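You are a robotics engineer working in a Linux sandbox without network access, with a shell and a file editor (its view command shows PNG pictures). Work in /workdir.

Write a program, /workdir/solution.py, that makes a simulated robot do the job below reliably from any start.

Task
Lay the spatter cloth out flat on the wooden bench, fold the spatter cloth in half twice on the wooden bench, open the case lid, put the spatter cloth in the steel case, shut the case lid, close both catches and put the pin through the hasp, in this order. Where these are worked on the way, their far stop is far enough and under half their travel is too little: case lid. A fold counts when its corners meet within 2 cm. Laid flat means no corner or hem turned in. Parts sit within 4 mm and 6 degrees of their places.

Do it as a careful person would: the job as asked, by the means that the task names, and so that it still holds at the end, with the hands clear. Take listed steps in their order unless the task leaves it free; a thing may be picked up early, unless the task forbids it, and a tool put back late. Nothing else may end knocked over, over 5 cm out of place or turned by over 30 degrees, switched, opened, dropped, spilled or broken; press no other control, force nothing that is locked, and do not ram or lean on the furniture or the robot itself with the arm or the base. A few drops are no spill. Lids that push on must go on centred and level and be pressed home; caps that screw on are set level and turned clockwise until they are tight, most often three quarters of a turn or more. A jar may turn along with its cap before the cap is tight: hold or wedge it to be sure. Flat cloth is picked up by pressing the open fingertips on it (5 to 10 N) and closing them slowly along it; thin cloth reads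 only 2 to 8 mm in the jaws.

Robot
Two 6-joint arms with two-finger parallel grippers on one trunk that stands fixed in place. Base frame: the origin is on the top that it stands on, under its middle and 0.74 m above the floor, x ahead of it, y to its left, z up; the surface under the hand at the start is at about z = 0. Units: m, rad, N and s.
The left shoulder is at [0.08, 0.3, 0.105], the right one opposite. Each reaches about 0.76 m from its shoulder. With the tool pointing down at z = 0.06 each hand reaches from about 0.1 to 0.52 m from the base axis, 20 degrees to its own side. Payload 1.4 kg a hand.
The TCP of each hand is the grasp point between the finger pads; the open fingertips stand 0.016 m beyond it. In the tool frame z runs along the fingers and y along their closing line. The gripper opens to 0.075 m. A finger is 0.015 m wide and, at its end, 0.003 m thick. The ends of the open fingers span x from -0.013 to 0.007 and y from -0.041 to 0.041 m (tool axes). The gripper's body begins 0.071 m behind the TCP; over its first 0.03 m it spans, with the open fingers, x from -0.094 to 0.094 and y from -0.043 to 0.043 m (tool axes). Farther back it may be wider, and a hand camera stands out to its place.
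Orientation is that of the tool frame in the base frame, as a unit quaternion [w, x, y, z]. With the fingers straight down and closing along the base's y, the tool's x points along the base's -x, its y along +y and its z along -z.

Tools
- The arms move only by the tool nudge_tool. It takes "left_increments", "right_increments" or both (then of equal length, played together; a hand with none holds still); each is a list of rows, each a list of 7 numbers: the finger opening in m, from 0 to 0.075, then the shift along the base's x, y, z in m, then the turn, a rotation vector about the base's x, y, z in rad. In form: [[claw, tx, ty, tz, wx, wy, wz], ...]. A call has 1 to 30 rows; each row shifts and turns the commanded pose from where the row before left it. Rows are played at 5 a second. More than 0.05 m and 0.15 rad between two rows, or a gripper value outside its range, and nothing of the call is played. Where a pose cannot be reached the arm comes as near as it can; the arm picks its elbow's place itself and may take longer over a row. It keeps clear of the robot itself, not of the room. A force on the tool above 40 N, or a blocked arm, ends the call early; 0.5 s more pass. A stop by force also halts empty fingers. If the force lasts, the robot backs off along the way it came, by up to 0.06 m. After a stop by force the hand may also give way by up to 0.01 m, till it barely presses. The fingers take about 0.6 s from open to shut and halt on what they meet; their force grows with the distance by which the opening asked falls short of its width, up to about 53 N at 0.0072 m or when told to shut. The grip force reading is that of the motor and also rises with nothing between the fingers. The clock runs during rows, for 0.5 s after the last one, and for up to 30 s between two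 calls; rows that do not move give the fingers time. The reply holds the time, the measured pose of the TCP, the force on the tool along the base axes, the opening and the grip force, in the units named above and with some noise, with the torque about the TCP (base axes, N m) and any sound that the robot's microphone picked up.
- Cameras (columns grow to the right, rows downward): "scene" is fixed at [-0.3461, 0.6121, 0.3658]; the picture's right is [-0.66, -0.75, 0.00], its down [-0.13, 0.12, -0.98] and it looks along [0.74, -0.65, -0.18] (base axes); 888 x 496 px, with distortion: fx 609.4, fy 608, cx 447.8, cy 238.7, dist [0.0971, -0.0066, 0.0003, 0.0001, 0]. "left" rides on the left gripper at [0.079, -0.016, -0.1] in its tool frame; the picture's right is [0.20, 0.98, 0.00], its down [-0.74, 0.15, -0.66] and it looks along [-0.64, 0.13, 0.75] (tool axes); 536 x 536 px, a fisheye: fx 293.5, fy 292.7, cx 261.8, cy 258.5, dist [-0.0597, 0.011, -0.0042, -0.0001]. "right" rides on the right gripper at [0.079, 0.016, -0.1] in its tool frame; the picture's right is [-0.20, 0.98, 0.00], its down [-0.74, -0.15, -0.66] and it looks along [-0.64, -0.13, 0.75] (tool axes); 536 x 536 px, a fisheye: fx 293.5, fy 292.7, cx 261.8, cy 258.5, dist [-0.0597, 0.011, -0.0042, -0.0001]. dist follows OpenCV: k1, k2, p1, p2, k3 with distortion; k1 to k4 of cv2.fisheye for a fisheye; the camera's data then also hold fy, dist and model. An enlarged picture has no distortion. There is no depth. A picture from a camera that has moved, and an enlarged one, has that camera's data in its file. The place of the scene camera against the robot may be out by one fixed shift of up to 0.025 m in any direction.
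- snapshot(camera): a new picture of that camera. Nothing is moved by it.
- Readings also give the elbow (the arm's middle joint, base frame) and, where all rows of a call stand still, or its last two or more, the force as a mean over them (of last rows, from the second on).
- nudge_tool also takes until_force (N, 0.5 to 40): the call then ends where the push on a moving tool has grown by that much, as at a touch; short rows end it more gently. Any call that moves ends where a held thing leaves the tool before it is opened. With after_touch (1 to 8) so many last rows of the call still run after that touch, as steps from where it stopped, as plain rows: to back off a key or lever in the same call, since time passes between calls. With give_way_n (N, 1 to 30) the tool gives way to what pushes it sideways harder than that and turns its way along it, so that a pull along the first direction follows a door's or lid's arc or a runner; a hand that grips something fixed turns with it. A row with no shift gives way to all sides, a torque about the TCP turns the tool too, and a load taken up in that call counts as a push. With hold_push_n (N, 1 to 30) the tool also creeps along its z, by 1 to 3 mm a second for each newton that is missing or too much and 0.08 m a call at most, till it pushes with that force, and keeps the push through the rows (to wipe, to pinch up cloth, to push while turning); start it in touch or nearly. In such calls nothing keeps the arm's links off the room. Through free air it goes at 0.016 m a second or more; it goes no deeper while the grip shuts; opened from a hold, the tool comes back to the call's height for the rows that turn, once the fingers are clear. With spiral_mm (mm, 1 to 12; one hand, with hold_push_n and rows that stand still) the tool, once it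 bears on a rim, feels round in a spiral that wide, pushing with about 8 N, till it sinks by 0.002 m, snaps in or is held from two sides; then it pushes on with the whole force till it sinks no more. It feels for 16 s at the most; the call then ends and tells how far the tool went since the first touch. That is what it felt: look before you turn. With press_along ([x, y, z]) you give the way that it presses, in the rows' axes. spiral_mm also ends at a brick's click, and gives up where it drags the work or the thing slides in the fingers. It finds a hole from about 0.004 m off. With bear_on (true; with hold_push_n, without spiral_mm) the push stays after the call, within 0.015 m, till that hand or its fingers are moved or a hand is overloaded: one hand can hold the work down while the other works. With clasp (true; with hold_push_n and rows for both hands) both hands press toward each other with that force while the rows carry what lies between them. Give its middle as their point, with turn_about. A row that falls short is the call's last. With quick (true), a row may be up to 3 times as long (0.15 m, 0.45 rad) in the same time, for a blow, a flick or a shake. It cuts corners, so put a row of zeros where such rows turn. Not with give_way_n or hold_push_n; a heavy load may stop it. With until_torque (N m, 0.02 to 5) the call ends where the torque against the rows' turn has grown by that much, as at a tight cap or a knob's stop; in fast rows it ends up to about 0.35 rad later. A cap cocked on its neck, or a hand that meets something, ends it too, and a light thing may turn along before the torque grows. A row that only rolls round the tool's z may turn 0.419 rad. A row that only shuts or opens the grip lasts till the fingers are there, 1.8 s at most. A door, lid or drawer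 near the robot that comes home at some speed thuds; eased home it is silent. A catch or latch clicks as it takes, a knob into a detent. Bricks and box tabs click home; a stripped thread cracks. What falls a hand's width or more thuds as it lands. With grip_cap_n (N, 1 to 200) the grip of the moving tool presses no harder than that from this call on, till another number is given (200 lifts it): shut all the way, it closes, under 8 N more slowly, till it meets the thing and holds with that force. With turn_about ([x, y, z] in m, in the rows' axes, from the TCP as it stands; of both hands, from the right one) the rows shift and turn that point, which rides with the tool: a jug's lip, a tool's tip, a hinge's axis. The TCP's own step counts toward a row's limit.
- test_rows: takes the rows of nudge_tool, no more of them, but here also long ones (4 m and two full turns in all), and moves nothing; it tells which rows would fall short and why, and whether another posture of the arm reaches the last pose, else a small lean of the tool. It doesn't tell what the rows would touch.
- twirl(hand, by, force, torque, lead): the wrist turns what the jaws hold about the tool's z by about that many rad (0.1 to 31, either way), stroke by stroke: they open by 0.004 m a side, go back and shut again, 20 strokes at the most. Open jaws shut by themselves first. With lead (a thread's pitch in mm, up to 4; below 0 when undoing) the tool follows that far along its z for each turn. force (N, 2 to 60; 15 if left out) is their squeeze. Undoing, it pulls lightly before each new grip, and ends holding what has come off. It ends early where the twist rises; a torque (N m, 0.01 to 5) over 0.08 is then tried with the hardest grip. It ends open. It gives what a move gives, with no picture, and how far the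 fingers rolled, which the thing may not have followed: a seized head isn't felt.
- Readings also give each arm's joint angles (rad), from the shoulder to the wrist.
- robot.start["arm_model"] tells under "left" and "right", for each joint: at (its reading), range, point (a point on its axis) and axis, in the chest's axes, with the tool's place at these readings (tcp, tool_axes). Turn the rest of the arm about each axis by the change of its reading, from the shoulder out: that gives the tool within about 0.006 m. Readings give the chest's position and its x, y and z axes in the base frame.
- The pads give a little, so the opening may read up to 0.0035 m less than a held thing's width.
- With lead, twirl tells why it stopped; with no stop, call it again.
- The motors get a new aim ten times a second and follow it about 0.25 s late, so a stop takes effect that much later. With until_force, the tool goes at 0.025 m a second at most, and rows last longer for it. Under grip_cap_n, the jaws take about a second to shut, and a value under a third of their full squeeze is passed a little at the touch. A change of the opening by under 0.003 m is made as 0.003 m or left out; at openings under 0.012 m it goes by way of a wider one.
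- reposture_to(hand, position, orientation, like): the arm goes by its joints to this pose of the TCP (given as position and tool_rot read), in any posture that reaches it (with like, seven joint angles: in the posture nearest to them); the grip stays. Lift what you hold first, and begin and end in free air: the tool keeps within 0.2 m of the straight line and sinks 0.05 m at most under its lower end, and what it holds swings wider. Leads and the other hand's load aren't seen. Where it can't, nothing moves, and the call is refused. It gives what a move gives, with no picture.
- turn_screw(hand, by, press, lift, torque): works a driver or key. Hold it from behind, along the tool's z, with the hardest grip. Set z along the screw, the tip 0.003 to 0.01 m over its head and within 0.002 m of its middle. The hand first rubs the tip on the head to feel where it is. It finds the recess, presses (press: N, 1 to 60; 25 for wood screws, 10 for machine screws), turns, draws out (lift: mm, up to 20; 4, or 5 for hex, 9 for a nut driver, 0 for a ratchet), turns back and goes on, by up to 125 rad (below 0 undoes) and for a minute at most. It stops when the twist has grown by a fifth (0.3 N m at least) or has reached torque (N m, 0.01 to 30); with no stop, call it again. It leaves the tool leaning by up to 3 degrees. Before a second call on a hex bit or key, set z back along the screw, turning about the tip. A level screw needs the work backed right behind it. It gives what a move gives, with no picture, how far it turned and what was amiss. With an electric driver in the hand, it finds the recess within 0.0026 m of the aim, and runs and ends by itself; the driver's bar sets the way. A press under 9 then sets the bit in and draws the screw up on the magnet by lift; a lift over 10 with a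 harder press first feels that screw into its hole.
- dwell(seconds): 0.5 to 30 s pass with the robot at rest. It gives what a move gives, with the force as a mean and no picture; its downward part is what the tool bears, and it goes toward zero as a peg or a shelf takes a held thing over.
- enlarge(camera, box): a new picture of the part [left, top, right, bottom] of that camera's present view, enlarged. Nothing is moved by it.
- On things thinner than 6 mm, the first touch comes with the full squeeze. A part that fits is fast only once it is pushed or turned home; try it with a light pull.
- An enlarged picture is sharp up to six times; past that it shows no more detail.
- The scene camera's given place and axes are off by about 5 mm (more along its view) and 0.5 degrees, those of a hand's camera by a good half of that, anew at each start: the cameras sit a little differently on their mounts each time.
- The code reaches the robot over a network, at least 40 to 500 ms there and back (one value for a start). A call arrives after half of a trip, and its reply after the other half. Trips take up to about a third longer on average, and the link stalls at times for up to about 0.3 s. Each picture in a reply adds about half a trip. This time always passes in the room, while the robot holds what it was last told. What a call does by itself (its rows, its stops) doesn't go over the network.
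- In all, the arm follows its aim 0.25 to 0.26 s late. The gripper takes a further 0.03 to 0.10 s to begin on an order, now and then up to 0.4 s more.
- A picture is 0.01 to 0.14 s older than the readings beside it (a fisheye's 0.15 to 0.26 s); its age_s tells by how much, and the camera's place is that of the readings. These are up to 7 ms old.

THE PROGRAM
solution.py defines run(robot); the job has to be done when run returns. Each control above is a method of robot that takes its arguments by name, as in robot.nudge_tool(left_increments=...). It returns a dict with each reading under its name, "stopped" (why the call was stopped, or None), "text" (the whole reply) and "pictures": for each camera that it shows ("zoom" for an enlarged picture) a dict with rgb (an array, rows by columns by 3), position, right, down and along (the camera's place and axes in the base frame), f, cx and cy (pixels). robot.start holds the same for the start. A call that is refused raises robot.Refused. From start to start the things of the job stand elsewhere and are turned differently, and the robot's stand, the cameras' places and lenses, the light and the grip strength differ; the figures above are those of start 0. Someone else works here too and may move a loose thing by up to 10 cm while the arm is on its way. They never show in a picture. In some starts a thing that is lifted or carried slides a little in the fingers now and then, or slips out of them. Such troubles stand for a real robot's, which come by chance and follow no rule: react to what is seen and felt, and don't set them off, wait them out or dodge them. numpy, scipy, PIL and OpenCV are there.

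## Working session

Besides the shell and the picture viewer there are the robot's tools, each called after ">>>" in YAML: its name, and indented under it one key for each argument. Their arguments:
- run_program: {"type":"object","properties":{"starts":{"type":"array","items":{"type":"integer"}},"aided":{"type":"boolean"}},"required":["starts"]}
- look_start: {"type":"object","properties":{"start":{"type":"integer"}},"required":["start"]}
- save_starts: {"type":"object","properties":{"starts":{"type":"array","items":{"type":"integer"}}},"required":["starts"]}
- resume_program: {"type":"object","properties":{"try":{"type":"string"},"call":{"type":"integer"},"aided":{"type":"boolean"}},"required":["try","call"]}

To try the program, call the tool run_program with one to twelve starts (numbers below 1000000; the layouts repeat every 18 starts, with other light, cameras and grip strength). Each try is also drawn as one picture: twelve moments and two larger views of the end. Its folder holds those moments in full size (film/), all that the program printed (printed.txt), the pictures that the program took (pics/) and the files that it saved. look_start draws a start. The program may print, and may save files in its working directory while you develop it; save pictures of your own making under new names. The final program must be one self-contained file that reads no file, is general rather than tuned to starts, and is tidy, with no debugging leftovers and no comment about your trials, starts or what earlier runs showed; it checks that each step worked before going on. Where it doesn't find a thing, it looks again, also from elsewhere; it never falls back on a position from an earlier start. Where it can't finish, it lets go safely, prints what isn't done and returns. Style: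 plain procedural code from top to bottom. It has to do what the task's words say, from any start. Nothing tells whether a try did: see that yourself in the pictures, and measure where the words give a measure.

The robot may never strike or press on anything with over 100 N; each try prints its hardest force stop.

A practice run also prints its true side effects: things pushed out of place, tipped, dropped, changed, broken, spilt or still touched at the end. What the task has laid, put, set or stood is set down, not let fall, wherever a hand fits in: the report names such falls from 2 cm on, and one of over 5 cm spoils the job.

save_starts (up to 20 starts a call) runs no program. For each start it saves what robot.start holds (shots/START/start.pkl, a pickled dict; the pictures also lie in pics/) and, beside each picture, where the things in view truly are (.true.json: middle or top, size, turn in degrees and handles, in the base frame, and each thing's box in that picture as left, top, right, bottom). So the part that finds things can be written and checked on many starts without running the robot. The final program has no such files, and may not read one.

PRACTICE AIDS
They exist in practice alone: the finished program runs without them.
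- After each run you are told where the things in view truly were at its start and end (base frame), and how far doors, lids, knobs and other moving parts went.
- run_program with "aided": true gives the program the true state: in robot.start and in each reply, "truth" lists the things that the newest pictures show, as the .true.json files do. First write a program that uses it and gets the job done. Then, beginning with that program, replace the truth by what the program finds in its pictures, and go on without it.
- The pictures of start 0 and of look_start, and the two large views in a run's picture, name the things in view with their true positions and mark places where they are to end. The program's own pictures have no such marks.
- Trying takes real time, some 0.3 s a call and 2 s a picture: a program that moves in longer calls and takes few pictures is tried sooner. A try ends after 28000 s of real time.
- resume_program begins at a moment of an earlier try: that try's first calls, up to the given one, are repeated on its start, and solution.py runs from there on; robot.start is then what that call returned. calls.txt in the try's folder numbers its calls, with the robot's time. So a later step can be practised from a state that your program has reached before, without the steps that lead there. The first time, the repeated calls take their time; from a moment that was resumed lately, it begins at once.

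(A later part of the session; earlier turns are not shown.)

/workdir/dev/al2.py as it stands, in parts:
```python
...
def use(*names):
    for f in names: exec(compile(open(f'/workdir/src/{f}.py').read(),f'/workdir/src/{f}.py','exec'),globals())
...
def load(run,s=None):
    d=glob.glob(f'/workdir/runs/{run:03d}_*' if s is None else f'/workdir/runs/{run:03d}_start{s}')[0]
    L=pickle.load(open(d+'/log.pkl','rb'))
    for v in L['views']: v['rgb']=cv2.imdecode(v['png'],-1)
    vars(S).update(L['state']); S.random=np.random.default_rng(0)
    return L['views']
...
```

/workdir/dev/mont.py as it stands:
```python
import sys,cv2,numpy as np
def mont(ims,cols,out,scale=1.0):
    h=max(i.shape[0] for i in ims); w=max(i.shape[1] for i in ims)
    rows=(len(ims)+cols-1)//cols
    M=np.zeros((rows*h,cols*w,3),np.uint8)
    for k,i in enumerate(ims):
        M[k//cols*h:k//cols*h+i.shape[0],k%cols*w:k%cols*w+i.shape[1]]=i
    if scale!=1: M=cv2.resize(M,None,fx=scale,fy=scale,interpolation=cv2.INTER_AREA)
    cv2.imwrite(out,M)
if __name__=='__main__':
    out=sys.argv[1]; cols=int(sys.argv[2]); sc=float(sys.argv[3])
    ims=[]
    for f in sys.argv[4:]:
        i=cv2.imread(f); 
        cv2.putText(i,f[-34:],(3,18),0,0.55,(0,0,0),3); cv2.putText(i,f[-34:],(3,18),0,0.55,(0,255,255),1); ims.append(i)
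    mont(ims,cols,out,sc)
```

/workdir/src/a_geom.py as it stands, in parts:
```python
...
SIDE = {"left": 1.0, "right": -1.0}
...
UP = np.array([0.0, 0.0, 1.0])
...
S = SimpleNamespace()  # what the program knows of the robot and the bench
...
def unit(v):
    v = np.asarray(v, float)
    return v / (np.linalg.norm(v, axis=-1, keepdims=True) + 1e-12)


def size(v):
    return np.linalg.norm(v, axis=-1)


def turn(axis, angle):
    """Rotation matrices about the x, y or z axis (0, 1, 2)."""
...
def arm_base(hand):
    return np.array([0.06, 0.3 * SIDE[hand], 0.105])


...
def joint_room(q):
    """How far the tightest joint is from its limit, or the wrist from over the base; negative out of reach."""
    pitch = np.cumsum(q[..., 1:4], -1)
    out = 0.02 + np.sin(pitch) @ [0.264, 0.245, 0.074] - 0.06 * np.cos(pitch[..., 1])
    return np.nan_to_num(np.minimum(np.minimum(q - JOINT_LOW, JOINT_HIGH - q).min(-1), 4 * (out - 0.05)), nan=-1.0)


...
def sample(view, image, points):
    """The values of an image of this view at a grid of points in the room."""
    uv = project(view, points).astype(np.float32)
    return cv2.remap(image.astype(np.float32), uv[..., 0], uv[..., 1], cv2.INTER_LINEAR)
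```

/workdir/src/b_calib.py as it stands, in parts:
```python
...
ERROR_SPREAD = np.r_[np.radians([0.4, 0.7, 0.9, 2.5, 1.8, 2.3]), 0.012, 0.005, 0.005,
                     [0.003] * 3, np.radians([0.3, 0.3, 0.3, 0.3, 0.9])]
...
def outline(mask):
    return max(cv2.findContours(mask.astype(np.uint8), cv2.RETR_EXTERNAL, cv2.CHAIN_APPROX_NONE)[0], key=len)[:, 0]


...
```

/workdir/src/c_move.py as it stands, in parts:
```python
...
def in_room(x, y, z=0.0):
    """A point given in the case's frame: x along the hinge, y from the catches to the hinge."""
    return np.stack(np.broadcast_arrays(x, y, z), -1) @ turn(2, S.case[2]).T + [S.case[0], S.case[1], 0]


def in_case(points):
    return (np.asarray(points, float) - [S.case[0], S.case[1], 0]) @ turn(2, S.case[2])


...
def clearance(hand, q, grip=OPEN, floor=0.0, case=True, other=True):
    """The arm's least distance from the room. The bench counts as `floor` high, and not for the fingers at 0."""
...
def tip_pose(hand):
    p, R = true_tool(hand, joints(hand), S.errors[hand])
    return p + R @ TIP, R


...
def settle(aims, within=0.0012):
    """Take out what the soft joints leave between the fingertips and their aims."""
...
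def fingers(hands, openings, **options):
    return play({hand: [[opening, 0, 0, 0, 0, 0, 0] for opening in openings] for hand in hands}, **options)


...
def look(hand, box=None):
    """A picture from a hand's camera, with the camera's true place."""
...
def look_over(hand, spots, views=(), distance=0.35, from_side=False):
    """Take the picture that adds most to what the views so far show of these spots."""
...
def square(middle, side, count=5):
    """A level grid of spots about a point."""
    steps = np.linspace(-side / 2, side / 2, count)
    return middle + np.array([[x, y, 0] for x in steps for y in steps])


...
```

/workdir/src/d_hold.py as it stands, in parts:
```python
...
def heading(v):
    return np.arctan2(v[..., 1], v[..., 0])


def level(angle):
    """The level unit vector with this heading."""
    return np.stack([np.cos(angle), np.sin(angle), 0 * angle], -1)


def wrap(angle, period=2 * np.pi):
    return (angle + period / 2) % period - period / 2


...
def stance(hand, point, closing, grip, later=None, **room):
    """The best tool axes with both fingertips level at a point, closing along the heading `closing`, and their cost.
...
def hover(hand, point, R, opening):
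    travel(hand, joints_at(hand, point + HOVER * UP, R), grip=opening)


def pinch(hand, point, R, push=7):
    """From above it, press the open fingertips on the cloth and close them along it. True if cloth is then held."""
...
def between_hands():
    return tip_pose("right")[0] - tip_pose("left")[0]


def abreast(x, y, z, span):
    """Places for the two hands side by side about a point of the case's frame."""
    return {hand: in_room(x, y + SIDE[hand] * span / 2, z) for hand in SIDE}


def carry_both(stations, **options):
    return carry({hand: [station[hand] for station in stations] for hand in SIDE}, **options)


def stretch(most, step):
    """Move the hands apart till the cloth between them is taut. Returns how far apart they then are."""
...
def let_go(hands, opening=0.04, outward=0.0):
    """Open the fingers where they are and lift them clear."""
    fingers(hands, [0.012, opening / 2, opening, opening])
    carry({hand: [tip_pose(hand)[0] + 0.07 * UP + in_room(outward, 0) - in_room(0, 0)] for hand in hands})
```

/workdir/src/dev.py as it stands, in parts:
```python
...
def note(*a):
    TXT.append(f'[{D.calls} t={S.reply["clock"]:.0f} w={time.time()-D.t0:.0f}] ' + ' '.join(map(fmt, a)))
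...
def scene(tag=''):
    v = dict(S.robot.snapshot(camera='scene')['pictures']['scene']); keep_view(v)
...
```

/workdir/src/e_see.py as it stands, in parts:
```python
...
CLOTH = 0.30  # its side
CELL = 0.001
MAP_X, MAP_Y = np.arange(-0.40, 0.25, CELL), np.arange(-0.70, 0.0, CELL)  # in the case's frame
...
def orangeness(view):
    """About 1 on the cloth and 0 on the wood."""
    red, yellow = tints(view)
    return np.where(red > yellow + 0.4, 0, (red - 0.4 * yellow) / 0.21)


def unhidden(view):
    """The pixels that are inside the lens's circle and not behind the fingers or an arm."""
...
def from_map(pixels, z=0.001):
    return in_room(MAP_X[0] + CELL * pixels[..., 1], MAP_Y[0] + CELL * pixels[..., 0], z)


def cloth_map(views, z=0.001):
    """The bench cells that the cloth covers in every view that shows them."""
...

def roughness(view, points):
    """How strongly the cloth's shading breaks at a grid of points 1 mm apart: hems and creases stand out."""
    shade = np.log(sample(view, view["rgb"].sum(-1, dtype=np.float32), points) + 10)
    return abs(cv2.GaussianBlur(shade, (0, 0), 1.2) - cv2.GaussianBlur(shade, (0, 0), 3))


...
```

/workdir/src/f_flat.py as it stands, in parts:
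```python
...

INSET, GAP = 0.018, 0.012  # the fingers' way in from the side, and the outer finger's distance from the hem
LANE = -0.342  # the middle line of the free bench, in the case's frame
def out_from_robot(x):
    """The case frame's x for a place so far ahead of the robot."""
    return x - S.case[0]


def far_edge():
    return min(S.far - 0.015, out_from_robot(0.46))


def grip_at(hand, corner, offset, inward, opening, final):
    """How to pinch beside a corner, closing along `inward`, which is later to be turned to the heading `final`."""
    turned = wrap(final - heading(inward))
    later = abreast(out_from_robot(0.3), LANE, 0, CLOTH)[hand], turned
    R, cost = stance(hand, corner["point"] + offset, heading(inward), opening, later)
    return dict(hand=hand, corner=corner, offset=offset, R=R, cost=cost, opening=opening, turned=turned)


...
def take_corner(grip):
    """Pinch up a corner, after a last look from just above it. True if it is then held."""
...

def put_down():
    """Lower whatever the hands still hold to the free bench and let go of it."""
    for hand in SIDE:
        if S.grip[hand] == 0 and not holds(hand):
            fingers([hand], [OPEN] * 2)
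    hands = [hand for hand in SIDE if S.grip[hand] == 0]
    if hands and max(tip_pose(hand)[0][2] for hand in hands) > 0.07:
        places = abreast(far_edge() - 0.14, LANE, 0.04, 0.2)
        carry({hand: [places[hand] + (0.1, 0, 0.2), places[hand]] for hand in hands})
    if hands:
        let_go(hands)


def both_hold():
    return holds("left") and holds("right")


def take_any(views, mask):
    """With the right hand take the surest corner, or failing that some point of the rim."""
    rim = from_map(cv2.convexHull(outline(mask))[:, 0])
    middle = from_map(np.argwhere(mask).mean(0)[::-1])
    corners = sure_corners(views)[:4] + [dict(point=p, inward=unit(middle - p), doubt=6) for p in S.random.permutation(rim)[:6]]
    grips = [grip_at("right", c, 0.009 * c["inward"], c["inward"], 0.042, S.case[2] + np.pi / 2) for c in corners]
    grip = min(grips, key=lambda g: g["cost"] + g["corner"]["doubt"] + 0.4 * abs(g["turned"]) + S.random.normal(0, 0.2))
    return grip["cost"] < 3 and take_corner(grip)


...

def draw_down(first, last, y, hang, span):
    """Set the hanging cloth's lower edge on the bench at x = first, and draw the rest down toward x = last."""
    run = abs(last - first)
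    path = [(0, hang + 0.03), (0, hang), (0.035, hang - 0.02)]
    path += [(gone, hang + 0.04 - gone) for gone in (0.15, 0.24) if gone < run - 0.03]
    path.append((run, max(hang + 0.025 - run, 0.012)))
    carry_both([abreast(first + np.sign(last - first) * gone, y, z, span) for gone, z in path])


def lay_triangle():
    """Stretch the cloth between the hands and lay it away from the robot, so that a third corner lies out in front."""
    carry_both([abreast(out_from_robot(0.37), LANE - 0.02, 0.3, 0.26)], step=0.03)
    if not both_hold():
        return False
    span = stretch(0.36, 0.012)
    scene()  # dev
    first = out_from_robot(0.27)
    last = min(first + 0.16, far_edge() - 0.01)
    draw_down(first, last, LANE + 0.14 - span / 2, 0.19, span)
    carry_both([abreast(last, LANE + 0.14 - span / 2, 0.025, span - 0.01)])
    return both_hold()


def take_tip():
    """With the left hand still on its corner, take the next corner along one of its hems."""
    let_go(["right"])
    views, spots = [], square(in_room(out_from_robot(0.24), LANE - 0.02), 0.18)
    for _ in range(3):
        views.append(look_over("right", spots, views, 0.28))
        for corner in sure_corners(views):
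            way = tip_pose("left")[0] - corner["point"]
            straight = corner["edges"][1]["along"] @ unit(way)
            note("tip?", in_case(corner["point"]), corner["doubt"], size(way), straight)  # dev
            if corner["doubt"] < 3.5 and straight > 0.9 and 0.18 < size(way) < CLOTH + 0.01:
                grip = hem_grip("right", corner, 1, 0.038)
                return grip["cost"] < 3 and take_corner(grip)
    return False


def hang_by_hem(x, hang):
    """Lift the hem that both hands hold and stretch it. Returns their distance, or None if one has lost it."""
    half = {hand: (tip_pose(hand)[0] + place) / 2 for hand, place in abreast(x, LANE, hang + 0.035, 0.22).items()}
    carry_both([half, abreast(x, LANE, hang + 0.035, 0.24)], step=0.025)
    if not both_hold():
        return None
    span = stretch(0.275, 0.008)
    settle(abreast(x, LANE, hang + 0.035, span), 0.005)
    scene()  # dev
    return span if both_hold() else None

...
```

```bash
cd /workdir; cat > /tmp/r.py <<'E'
exec(open('/workdir/dev/al2.py').read()); use('b_calib','c_move','d_hold')
import re
S.errors={h:0*ERROR_SPREAD for h in SIDE}; S.case=np.array([.32,.195,0]); S.far=.12; S.side=-.505; S.lid_open=False
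for kind,h,q,P,R,oq,text,_ in pickle.load(open('/workdir/runs/014_start0/rows.pkl','rb')):
    if kind or P[0,2]>.1: continue
    m=re.search(r'row (\d+): ([^;)]*)',text); k=int(m[1])-1 if m else 25
    d=P[k]-arm_base(h); a=heading(d); T=turn(2,-a)@R
    print(f'z {P[0,2]:.2f} a {a:5.2f} r {size(d[:2]):.3f} z-axis {T[:,2].round(2)} x-axis {T[:,0].round(2)} room {joint_room(q[k]):.2f} clear {clearance(h,q[k],.05,case=False,other=False):.3f}',m[2][-28:] if m else text[:30])
E
python3 /tmp/r.py
```

```text
z 0.02 a -1.45 r 0.146 z-axis [-0.15  0.23 -0.96] x-axis [-0.28 -0.94 -0.18] room 0.47 clear -0.047  would meet the robot's body
z 0.06 a  0.34 r 0.114 z-axis [-0.1   0.04 -0.99] x-axis [ 0.16 -0.99 -0.05] room 0.24 clear 0.002  would meet the robot's body
z 0.02 a  0.56 r 0.130 z-axis [-0.12  0.48 -0.87] x-axis [-0.98 -0.19  0.03] room 0.46 clear -0.005  would meet the robot's body
z 0.02 a -1.21 r 0.138 z-axis [-0.5   0.2  -0.84] x-axis [-0.11 -0.98 -0.17] room 0.24 clear -0.053  would meet the robot's body
z 0.02 a -1.11 r 0.162 z-axis [ 0.26  0.75 -0.61] x-axis [-0.97  0.19 -0.18] room 0.52 clear -0.058  would meet the robot's body
z 0.06 a -0.55 r 0.106 z-axis [-0.24  0.04 -0.97] x-axis [-0.97 -0.12  0.23] room 0.29 clear -0.024  would meet the robot's body
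z 0.02 a  1.28 r 0.178 z-axis [ 0.23 -0.24 -0.94] x-axis [-0.97 -0.08 -0.22] room 0.55 clear -0.006  would meet the robot's body
z 0.02 a -0.61 r 0.114 z-axis [ 0.09  0.1  -0.99] x-axis [-0.64 -0.76 -0.13] room 0.31 clear -0.041  would meet the robot's body
z 0.02 a  1.23 r 0.146 z-axis [-0.32  0.29 -0.9 ] x-axis [0.39 0.91 0.15] room 0.36 clear 0.027  would meet the robot's body
z 0.02 a  1.48 r 0.250 z-axis [-0.22  0.11 -0.97] x-axis [-0.05  0.99  0.13] room 0.43 clear -0.033  would meet the robot's body
z 0.06 a  0.81 r 0.146 z-axis [ 0.43  0.21 -0.88] x-axis [-0.04  0.98  0.22] room 0.24 clear 0.009  would meet the robot's body
z 0.02 a -0.86 r 0.178 z-axis [ 0.37 -0.35 -0.86] x-axis [-0.93 -0.13 -0.34] room 0.46 clear -0.050  would meet the robot's body
z 0.02 a  1.44 r 0.146 z-axis [-0.49  0.26 -0.83] x-axis [0.02 0.96 0.28] room 0.28 clear 0.016  would meet the robot's body
z 0.02 a -0.85 r 0.130 z-axis [ 0.43 -0.85 -0.3 ] x-axis [-0.9  -0.44 -0.04] room 0.30 clear -0.061  would meet the robot's body
z 0.02 a  0.94 r 0.082 z-axis [ 0.02 -0.14 -0.99] x-axis [-0.83  0.55 -0.09] room 0.26 clear -0.006  would meet the robot's body
z 0.02 a  0.92 r 0.130 z-axis [-0.43 -0.12 -0.9 ] x-axis [-0.13 -0.97  0.19] room 0.34 clear 0.026  would meet the robot's body
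z 0.06 a  1.49 r 0.154 z-axis [ 0.13  0.16 -0.98] x-axis [0.18 0.97 0.18] room 0.37 clear 0.030  would meet the robot's body
z 0.02 a  0.48 r 0.162 z-axis [ 0.07 -0.46 -0.89] x-axis [ 0.32 -0.83  0.45] room 0.51 clear 0.020  would meet the robot's body
z 0.02 a -1.00 r 0.082 z-axis [-0.21  0.27 -0.94] x-axis [-0.83 -0.56  0.02] room 0.41 clear -0.050  would meet the robot's body
z 0.06 a -0.92 r 0.138 z-axis [ 0.28  0.26 -0.92] x-axis [-0.46 -0.81 -0.37] room 0.25 clear -0.004  would meet the robot's body
z 0.02 a -0.19 r 0.130 z-axis [ 0.25 -0.68 -0.69] x-axis [-0.96 -0.24 -0.11] room 0.51 clear -0.018  would meet the robot's body
z 0.02 a  0.78 r 0.082 z-axis [-0.07 -0.59 -0.8 ] x-axis [-0.98  0.19 -0.05] room 0.37 clear 0.010  would meet the robot's body
z 0.02 a  1.02 r 0.082 z-axis [-0.14 -0.06 -0.99] x-axis [-0.85  0.52  0.09] room 0.37 clear 0.005  would meet the robot's body
z 0.02 a -0.13 r 0.130 z-axis [ 0.35  0.02 -0.94] x-axis [-0.08  1.   -0.  ] room 0.16 clear -0.025  would meet the robot's body
z 0.02 a  1.01 r 0.146 z-axis [-0.1  -0.36 -0.93] x-axis [-0.53 -0.77  0.36] room 0.53 clear 0.016  would meet the robot's body
z 0.02 a  1.09 r 0.242 z-axis [ 0.28 -0.69 -0.67] x-axis [-0.82 -0.53  0.21] room 0.71 clear -0.042  would meet the robot's body
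z 0.06 a  0.41 r 0.114 z-axis [-0.18 -0.23 -0.96] x-axis [-0.93 -0.29  0.24] room 0.31 clear -0.022  would meet the robot's body
z 0.02 a -0.82 r 0.074 z-axis [-0.29  0.37 -0.89] x-axis [-0.8  -0.6   0.01] room 0.36 clear -0.052  would meet the robot's body
z 0.06 a  1.17 r 0.090 z-axis [ 0.11  0.26 -0.96] x-axis [-0.75  0.65  0.09] room 0.31 clear -0.017  would meet the robot's body
z 0.02 a  0.18 r 0.138 z-axis [ 0.52 -0.15 -0.84] x-axis [-0.2  -0.98  0.05] room 0.16 clear 0.003  would meet the robot's body
z 0.06 a  0.28 r 0.058 z-axis [-0.3   0.23 -0.93] x-axis [-0.83  0.42  0.37] room 0.21 clear -0.026  would meet the robot's body
z 0.02 a -1.24 r 0.122 z-axis [ 0.05 -0.15 -0.99] x-axis [-0.63 -0.77  0.08] room 0.41 clear -0.044  would meet the robot's body
z 0.06 a -0.64 r 0.098 z-axis [-0.26  0.32 -0.91] x-axis [-0.48 -0.86 -0.16] room 0.17 clear -0.010  would meet the robot's body
z 0.02 a  1.24 r 0.106 z-axis [-0.28 -0.26 -0.92] x-axis [-0.75  0.66  0.04] room 0.41 clear 0.027  would meet the robot's body
z 0.06 a  1.44 r 0.138 z-axis [ 0.31  0.44 -0.84] x-axis [-0.63 -0.57 -0.53] room 0.29 clear 0.012  would meet the robot's body
z 0.06 a -1.22 r 0.162 z-axis [ 0.22  0.92 -0.33] x-axis [-0.38  0.39  0.84] room 0.19 clear -0.071  would meet the robot's body
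z 0.02 a  0.02 r 0.106 z-axis [-0.13 -0.11 -0.99] x-axis [-0.34 -0.93  0.15] room 0.42 clear -0.004  would meet the robot's body
z 0.02 a  0.82 r 0.114 z-axis [ 0.01  0.6  -0.8 ] x-axis [-0.67 -0.58 -0.45] room 0.37 clear 0.006  would meet the robot's body
z 0.02 a  1.39 r 0.250 z-axis [ 0.01 -0.42 -0.91] x-axis [-0.01 -0.91  0.42] room 0.61 clear -0.064  would meet the robot's body
z 0.02 a -1.16 r 0.170 z-axis [ 0.55  0.17 -0.82] x-axis [-0.75  0.54 -0.39] room 0.26 clear -0.051  would meet the robot's body
z 0.06 a -0.31 r 0.114 z-axis [-0.17  0.18 -0.97] x-axis [ 0.17 -0.96 -0.21] room 0.19 clear -0.005  would meet the robot's body
z 0.06 a -1.36 r 0.146 z-axis [-0.14  0.14 -0.98] x-axis [-0.02 -0.99 -0.14] room 0.29 clear -0.005  would meet the robot's body
z 0.02 a  0.74 r 0.162 z-axis [ 0.27 -0.13 -0.95] x-axis [-0.66 -0.75 -0.09] room 0.42 clear 0.000  would meet the robot's body
z 0.02 a -0.45 r 0.098 z-axis [-0.22  0.38 -0.9 ] x-axis [-0.74  0.53  0.4 ] room 0.45 clear -0.041  would meet the robot's body
z 0.02 a -0.30 r 0.138 z-axis [ 0.37  0.31 -0.88] x-axis [-0.03  0.95  0.32] room 0.28 clear -0.037  would meet the robot's body
z 0.02 a -0.46 r 0.138 z-axis [-0.05 -0.67 -0.74] x-axis [-0.84 -0.37  0.39] room 0.44 clear -0.040  would meet the robot's body
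z 0.06 a  0.32 r 0.122 z-axis [-0.09  0.02 -1.  ] x-axis [-0.92 -0.39  0.08] room 0.36 clear -0.013  would meet the robot's body
z 0.02 a  0.08 r 0.186 z-axis [ 0.39 -0.09 -0.92] x-axis [-0.77 -0.58 -0.27] room 0.41 clear -0.003  would meet the robot's body
z 0.02 a  0.39 r 0.146 z-axis [ 0.45 -0.14 -0.88] x-axis [-0.82  0.32 -0.47] room 0.23 clear -0.011  would meet the robot's body
z 0.02 a  0.59 r 0.186 z-axis [ 0.75  0.62 -0.22] x-axis [-0.62  0.78  0.06] room 0.22 clear -0.066  would meet the robot's body
```

```bash
cd /workdir; python3 - <<'E'
import re
p='src/e_see.py'; s=open(p).read()
s=s.replace('''def roughness(view, points):''','''def edges_of(mask):
    """An outline as a ring of straight edges, each with the cloth on its left."""
    points = list(from_map(cv2.approxPolyDP(outline(mask), 3, True)[:, 0].astype(float)))
    while len(points) > 3:
        back, ahead = points - np.roll(points, 1, 0), np.roll(points, -1, 0) - points
        bow = size(np.cross(back, unit(back + ahead))) / (0.004 + 0.03 * size(back + ahead))
        if bow.min() > 1:
            break
        points.pop(np.argmin(bow))
    if np.cross(points, np.roll(points, -1, 0))[:, 2].sum() < 0:
        points.reverse()
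    return [SimpleNamespace(start=a, end=b, along=unit(b - a), inward=np.cross(UP, unit(b - a)), length=size(b - a))
            for a, b in zip(points, np.roll(points, -1, 0))]


def on_rim(mask, point):
    rim = from_map(outline(mask).astype(float))
    return rim[np.argmin(size(rim - point))]


def covered(mask, points):
    """Whether the cloth's outline takes in each of a grid of points."""
    cells = ((in_case(points)[..., :2] - [MAP_X[0], MAP_Y[0]]) / CELL).astype(np.float32)
    return cv2.remap(mask, cells[..., 1], cells[..., 0], cv2.INTER_NEAREST) > 0


def rim_shift(view, mask, point, inward):
    """How far the rim at a point lies from where an earlier outline had it; None if it no longer looks alike."""
    steps = np.arange(-0.04, 0.0405, 0.002)
    patch = point + steps[:, None, None] * inward + steps[:, None] * np.cross(UP, inward)
    seen, orange = sample(view, unhidden(view), patch) > 0.99, sample(view, orangeness(view), patch) > 0.5
    shifts = [a * inward + b * np.cross(UP, inward) for a in np.arange(-0.012, 0.013, 0.001) for b in steps[14:27]]
    unlike = [((covered(mask, patch - shift) != orange) & seen).sum() / (seen.sum() + 100) + size(shift) for shift in shifts]
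    note("again", shifts[np.argmin(unlike)], min(unlike), seen.mean())  # dev
    return shifts[np.argmin(unlike)] if min(unlike) < 0.15 else None


def roughness(view, points):''')
open(p,'w').write(s)

p='src/f_flat.py'; s=open(p).read()
a=s.index('def grip_at'); b=s.index('def put_down')
s=s[:a]+'''def grip_at(hand, rim, inward, bite, final):
    """How to pinch across the rim, one finger `bite` inside it; `inward` is later to be turned to the heading `final`."""
    turned = wrap(final - heading(inward))
    later = abreast(out_from_robot(0.3), LANE, 0, CLOTH)[hand], turned
    point = rim + (bite - GAP) / 2 * inward
    R, cost = stance(hand, point, heading(inward), bite + GAP, later)
    return SimpleNamespace(hand=hand, rim=rim, inward=inward, point=point, R=R, cost=cost, opening=bite + GAP, turned=turned)


def hem_grip(hand, mask, edge, inset, bite):
    """A grip so far from this hand's end of an edge, which is then to face the robot."""
    rim = edge.start + inset * edge.along if hand == "left" else edge.end - inset * edge.along
    return grip_at(hand, on_rim(mask, rim), edge.inward, bite, S.case[2])


def take(grip, mask):
    """Pinch up the cloth's rim, after a last look from just above it. True if it is then held."""
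    note("take", grip.hand, in_case(grip.rim), "cost", grip.cost, "lean", np.arccos(-grip.R[2, 2]), "opening", grip.opening, "turn", grip.turned)  # dev
    for _ in range(2):
        hover(grip.hand, grip.point, grip.R, grip.opening)
        moved = rim_shift(look(grip.hand), mask, grip.rim, grip.inward)
        if moved is None:
            return False
        if pinch(grip.hand, grip.point + moved, grip.R):
            S.held[grip.hand] += grip.turned
            return True
        let_go([grip.hand])
    return False


'''+s[b:]
s=s.replace('''    grips = [grip_at("right", c, 0.009 * c["inward"], c["inward"], 0.042, S.case[2] + np.pi / 2) for c in corners]
    grip = min(grips, key=lambda g: g["cost"] + g["corner"]["doubt"] + 0.4 * abs(g["turned"]) + S.random.normal(0, 0.2))
    return grip["cost"] < 3 and take_corner(grip)''','''    grips = [grip_at("right", c["point"], c["inward"], 0.032, S.case[2] + np.pi / 2) for c in corners]
    doubts = [grip.cost + c["doubt"] + 0.4 * abs(grip.turned) + S.random.normal(0, 0.2) for grip, c in zip(grips, corners)]
    grip = grips[np.argmin(doubts)]
    return grip.cost < 3 and take(grip, mask)''')
a=s.index('def draw_down')
s=s[:a]+'''def lay_triangle():
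    """Stretch the cloth between the hands and lay it away from the robot, so that a third corner lies out in front."""
    carry_both([abreast(out_from_robot(0.33), LANE - 0.02, 0.3, 0.26)], step=0.03)
    if not both_hold():
        return False
    span = stretch(0.36, 0.012)
    scene()  # dev
    first = out_from_robot(0.25)
    last = min(first + 0.2, far_edge() - 0.015)
    path = (first, 0.25), (first + 0.04, 0.2), (last, 0.08), (last - 0.02, 0.025)
    carry_both([abreast(x, LANE + 0.14 - span / 2, z, span) for x, z in path])
    return both_hold()


def take_tip():
    """With the left hand still on its corner, take the other end of the hem that runs from it toward the robot."""
    let_go(["right"])
    views, spots = [], square(in_room(out_from_robot(0.27), LANE), 0.18)
    for _ in range(3):
        views.append(look_over("right", spots, views, 0.28))
        mask = cloth_map(views) if len(views) > 1 else None
        for edge in [] if mask is None else edges_of(mask):
            way = (edge.end - tip_pose("left")[0]) * [1, 1, 0]
            note("edge", in_case(edge.start), in_case(edge.end), edge.along @ unit(way), size(way))  # dev
            if edge.length > 0.07 and edge.along @ unit(way) > 0.93 and 0.19 < size(way) < CLOTH + 0.01:
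                grip = hem_grip("right", mask, edge, INSET, BITE)
                return grip.cost < 3 and take(grip, mask)
    return False


def hang_by_hem(x):
    """Lift the hem that both hands hold and stretch it. Returns their places, or None if one has lost it."""
    span, high = min(size(between_hands()), 0.26) - 0.015, CLOTH - BITE + 0.04
    places = abreast(x, LANE, high, span)
    carry_both([{hand: (tip_pose(hand)[0] + places[hand]) / 2 for hand in SIDE}, places], step=0.025)
    if not both_hold():
        return None
    span = stretch(0.275, 0.008)
    places = abreast(x, LANE - (CLOTH - span) / 2 + INSET, high, span)
    settle(places, 0.005)
    scene()  # dev
    shake()  # dev
    return places if both_hold() else None


def draw(places, path, **options):
    """Take both hands from their places through steps (ahead, height)."""
    carry_both([{hand: place * [1, 1, 0] + ahead * level(S.case[2]) + z * UP for hand, place in places.items()}
                for ahead, z in path], **options)


def lay_sheet(nearest):
    """Lay the hanging cloth toward the robot, with the hands going no nearer to it than `nearest`."""
    hang = CLOTH - BITE
    places = hang_by_hem(far_edge())
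    if places is None:
        return False
    short = max(out_from_robot(nearest) - (far_edge() - hang), 0)
    path = (0.02, hang + 0.02), (0.01, hang - 0.005), (-0.03, hang - 0.03), (-0.13, hang - 0.1), (-0.21, hang - 0.19)
    draw(places, [(min(x + short, 0.02), z) for x, z in path] + [(short - hang, 0.012)])
    look("left"); look("right")  # dev
    fingers(SIDE, [0.012, 0.025, 0.04, 0.04])
    look("left"); look("right")  # dev
    let_go(SIDE)
    return True


def take_near_hem(mask):
    """Take the edge that faces the robot by both ends, keeping off an end that is not a square corner."""
    edges = edges_of(mask)
    k = np.argmax([edge.length * (edge.inward @ level(S.case[2]) > 0.85) for edge in edges])
    edge, sides = edges[k], {"left": edges[k - 1], "right": edges[(k + 1) % len(edges)]}
    insets = {hand: INSET if abs(side.along @ edge.along) < 0.25 and side.length > 0.1 else 0.05 for hand, side in sides.items()}
    spare = max(edge.length - 0.2, 0) / sum(insets.values())
    grips = [hem_grip(hand, mask, edge, max(insets[hand] * min(spare, 1), 0.012), BITE) for hand in ("right", "left")]
    note("near hem", in_case(edge.start), in_case(edge.end), insets, [grip.cost for grip in grips])  # dev
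    return edge.length > 0.19 and all(grip.cost < 3 for grip in grips) and all(take(grip, mask) for grip in grips)
'''
s=s.replace('''INSET, GAP = 0.018, 0.012  # the fingers' way in from the side, and the outer finger's distance from the hem''','''INSET = 0.018  # from a corner to the grip, along the hem
BITE, GAP = 0.038, 0.012  # from the hem to the finger on the cloth, and to the finger on the bench''')
open(p,'w').write(s)
E
cat dev/fake.py; cat /tmp/f.sh; grep -B2 -A12 "left the tool" runs/015_start9/log.txt | cut -c1-220 | head -50
```

```text
# kinematic stand-in, to catch plain mistakes before a real run
exec(open('/workdir/dev/al2.py').read())
class Fake:
    class Refused(Exception): pass
    def __init__(s,n):
        s.start=startpkl(n); s.q={h:read_joints(s.start,h) for h in SIDE}; s.g={h:.075 for h in SIDE}; s.t=0; s.C=np.array(CS[n%18]); s.path=[]
        s.truth=[dict(name='spatter cloth',own_corners=[[*(s.C+[-.04,-.35]+np.array(k)*[.12,.145]),.001] for k in ((1,1),(1,-1),(-1,-1),(-1,1))],lies_open=1,top_z=.002)]; s.start['truth']=s.truth
    def rep(s):
        r=dict(clock=s.t,stopped=None,text='')
        for h in SIDE:
            q=s.q[h]; k=-SIDE[h]; r[h+'_joint angles']=[k*q[0],q[1],0,q[2],q[3],k*q[4]+np.pi/2,k*q[5]]; r[h+'_force']=[0,0,0]; r[h+'_moment']=[0,0,0]; r[h+'_grip_width']=max(s.g[h],0.002); r[h+'_grip_force']=0
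        return r
    def nudge_tool(s,**kw):
        for h in SIDE:
            rows=kw.get(h+'_increments',[]); p,R=forward(h,s.q[h]); assert len(rows)<=30
            for r in rows:
                assert size(np.array(r[1:4]))<=.05 and size(np.array(r[4:]))<=.15 and 0<=r[0]<=.075,r
                p=p+r[1:4]; R=spin(r[4:])@R; q=inverse(h,p,R)
                if joint_room(q)<0: print('LIMIT',h,q,p)
                if not np.isnan(q).any(): s.q[h]=q
                s.g[h]=r[0]; s.path.append((h,q))
        s.t+=0.8+0.2*max(len(kw.get(h+'_increments',[])) for h in SIDE)
        return s.rep()
    def dwell(s,seconds): s.t+=seconds; return s.rep()
    def snapshot(s,camera):
        v=dict(s.start['pictures'][camera])
        if camera=='scene': return dict(pictures={camera:v})
        v['eye'],v['axes']=true_camera(camera,s.q[camera],S.errors[camera] if D.start is not None else np.zeros(17))
        uv=np.stack(np.meshgrid(np.arange(536),np.arange(536)),-1); im=np.zeros((536,536,3),np.uint8)+np.uint8([190,150,100])
        pr=forward('right',s.q['right'])[0]; pl=forward('left',s.q['left'])[0]; C=np.r_[s.C,0]
        if pr[2]>.45: polys=[pr+np.array([[0,0,0],[.08,0,-.27],[.01,.02,-.39]]),pr+np.array([[0,0,0],[-.03,.07,-.27],[.01,.02,-.39]])]
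        elif s.g['left']==0 and s.g['right']>0 and pl[2]<.1: polys=[np.array([pl*[1,1,0],pl*[1,1,0]+[0,-.38,0],pl*[1,1,0]+[-.2,-.19,0]])]; s.stage=1
        elif getattr(s,'stage',0): polys=[np.array([[x,C[1]+y,0] for x,y in ((.28,-.192),(.28,-.492),(.41,-.492),(.41,-.192))])]
        else: polys=[C+np.array([[x,y,0] for x,y in ((.05,-.38),(-.02,-.2),(-.15,-.26),(-.1,-.44))])]
        for P in polys: cv2.fillPoly(im,[(project(v,through([*P,P[0]],20))*16).astype(np.int32)],[200,110,55],shift=4)
        for z in np.linspace(0,.054,14): im[(abs(on_plane(v,uv,z)[...,:2]-s.C)<.112).all(-1)]=[50,100,70]
        v['rgb']=cv2.GaussianBlur(im,(0,0),0.7)
        return dict(pictures={camera:v},truth=s.truth)
if __name__=='__main__':
    exec(compile(open('/workdir/solution.py').read(),'/workdir/solution.py','exec')); os.chdir('/tmp'); fingertip_pixels=lambda v:[]
    for n in sys.argv[1:]:
        TXT.clear(); f=Fake(int(n)); t=time.time(); run(f); print(n,'sim',round(f.t),'cpu',round(time.time()-t),[l for l in TXT if '    ' not in l[:32] and 'view' not in l][-6:])
cd /workdir; for n in "${@:2}"; do python3 dev/mk2.py $1 $n; python3 dev/fake.py $n | cut -c1-200 | uniq -c | head -8; grep -v "^\[[^]]*\]    " /tmp/log.txt | grep -vE "view|span|again|corners|pinched" | sed 's/ w=[0-9]*//' | cut -c1-150; done; python3 dev/mk2.py $1
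[48 t=96 w=225] in air 0
[49 t=98 w=229]     take_lowest/fingers l 3 tip [0.0705,-0.3353,0.1871] F [-0.9,1.7,0.5] w 0.075 0.1 
[50 t=100 w=237]     take_lowest/go l 4 tip [0.0033,-0.2504,0.1622] F [0.6,-0.8,-1.1] w 0.075 0.1 stopped in row 4 (right hand): the held thing left the tool; the commanded pose is now the measured one stopped in row 4 (
[51 t=102 w=241]     put_down/fingers r 2 tip [0.0288,-0.2818,0.5796] F [-0.6,-0.9,-0.6] w 0.075 0 
[52 t=109 w=267]     park/travel l 30 tip [-0.0743,0.2243,0.2041] F [0.5,-1.2,0.5] w 0.075 0 
[53 t=110 w=271]     park/travel l 1 tip [-0.0982,0.231,0.1884] F [-0.1,0.6,-0.4] w 0.075 0 
[54 t=116 w=277]     survey/look_over/travel r 24 tip [-0.1292,-0.3281,0.1679] F [0.4,-0.2,1.3] w 0.075 0.1 
[55 t=116 w=280]   view 17 right main/survey/look_over [[-0.113,0.186,0.001],[-0.047,0.115,0.032],[-0.048,0.185,0.062],[-0.034,0.165,0.031]] 0.17 0.094
[56 t=123 w=287]     survey/look_over/travel r 30 tip [-0.1457,-0.3663,0.1778] F [0.6,0.7,0.8] w 0.075 0.1 
[57 t=126 w=290]     survey/look_over/travel r 8 tip [-0.1266,-0.3832,0.1659] F [0.9,1.5,0.6] w 0.075 0.1 
[58 t=126 w=292]   view 18 right main/survey/look_over [[-0.113,0.186,0.001],[-0.047,0.115,0.032],[-0.048,0.185,0.062],[-0.034,0.165,0.031]] 0.17 0.094
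[59 t=132 w=298]     survey/look_over/travel r 24 tip [-0.16,-0.3828,0.1876] F [-0.1,0.2,1.9] w 0.075 0 
[60 t=132 w=301]   view 19 right main/survey/look_over [[-0.113,0.186,0.001],[-0.047,0.115,0.032],[-0.048,0.185,0.062],[-0.034,0.165,0.031]] 0.17 0.094
[61 t=137 w=306]     survey/look_over/travel r 18 tip [-0.1369,-0.3267,0.1863] F [-0.1,-1.2,-2.2] w 0.075 0.1 
[62 t=137 w=308]   view 20 right main/survey/look_over [[-0.113,0.186,0.001],[-0.047,0.115,0.032],[-0.048,0.185,0.062],[-0.034,0.165,0.031]] 0.17 0.094
```

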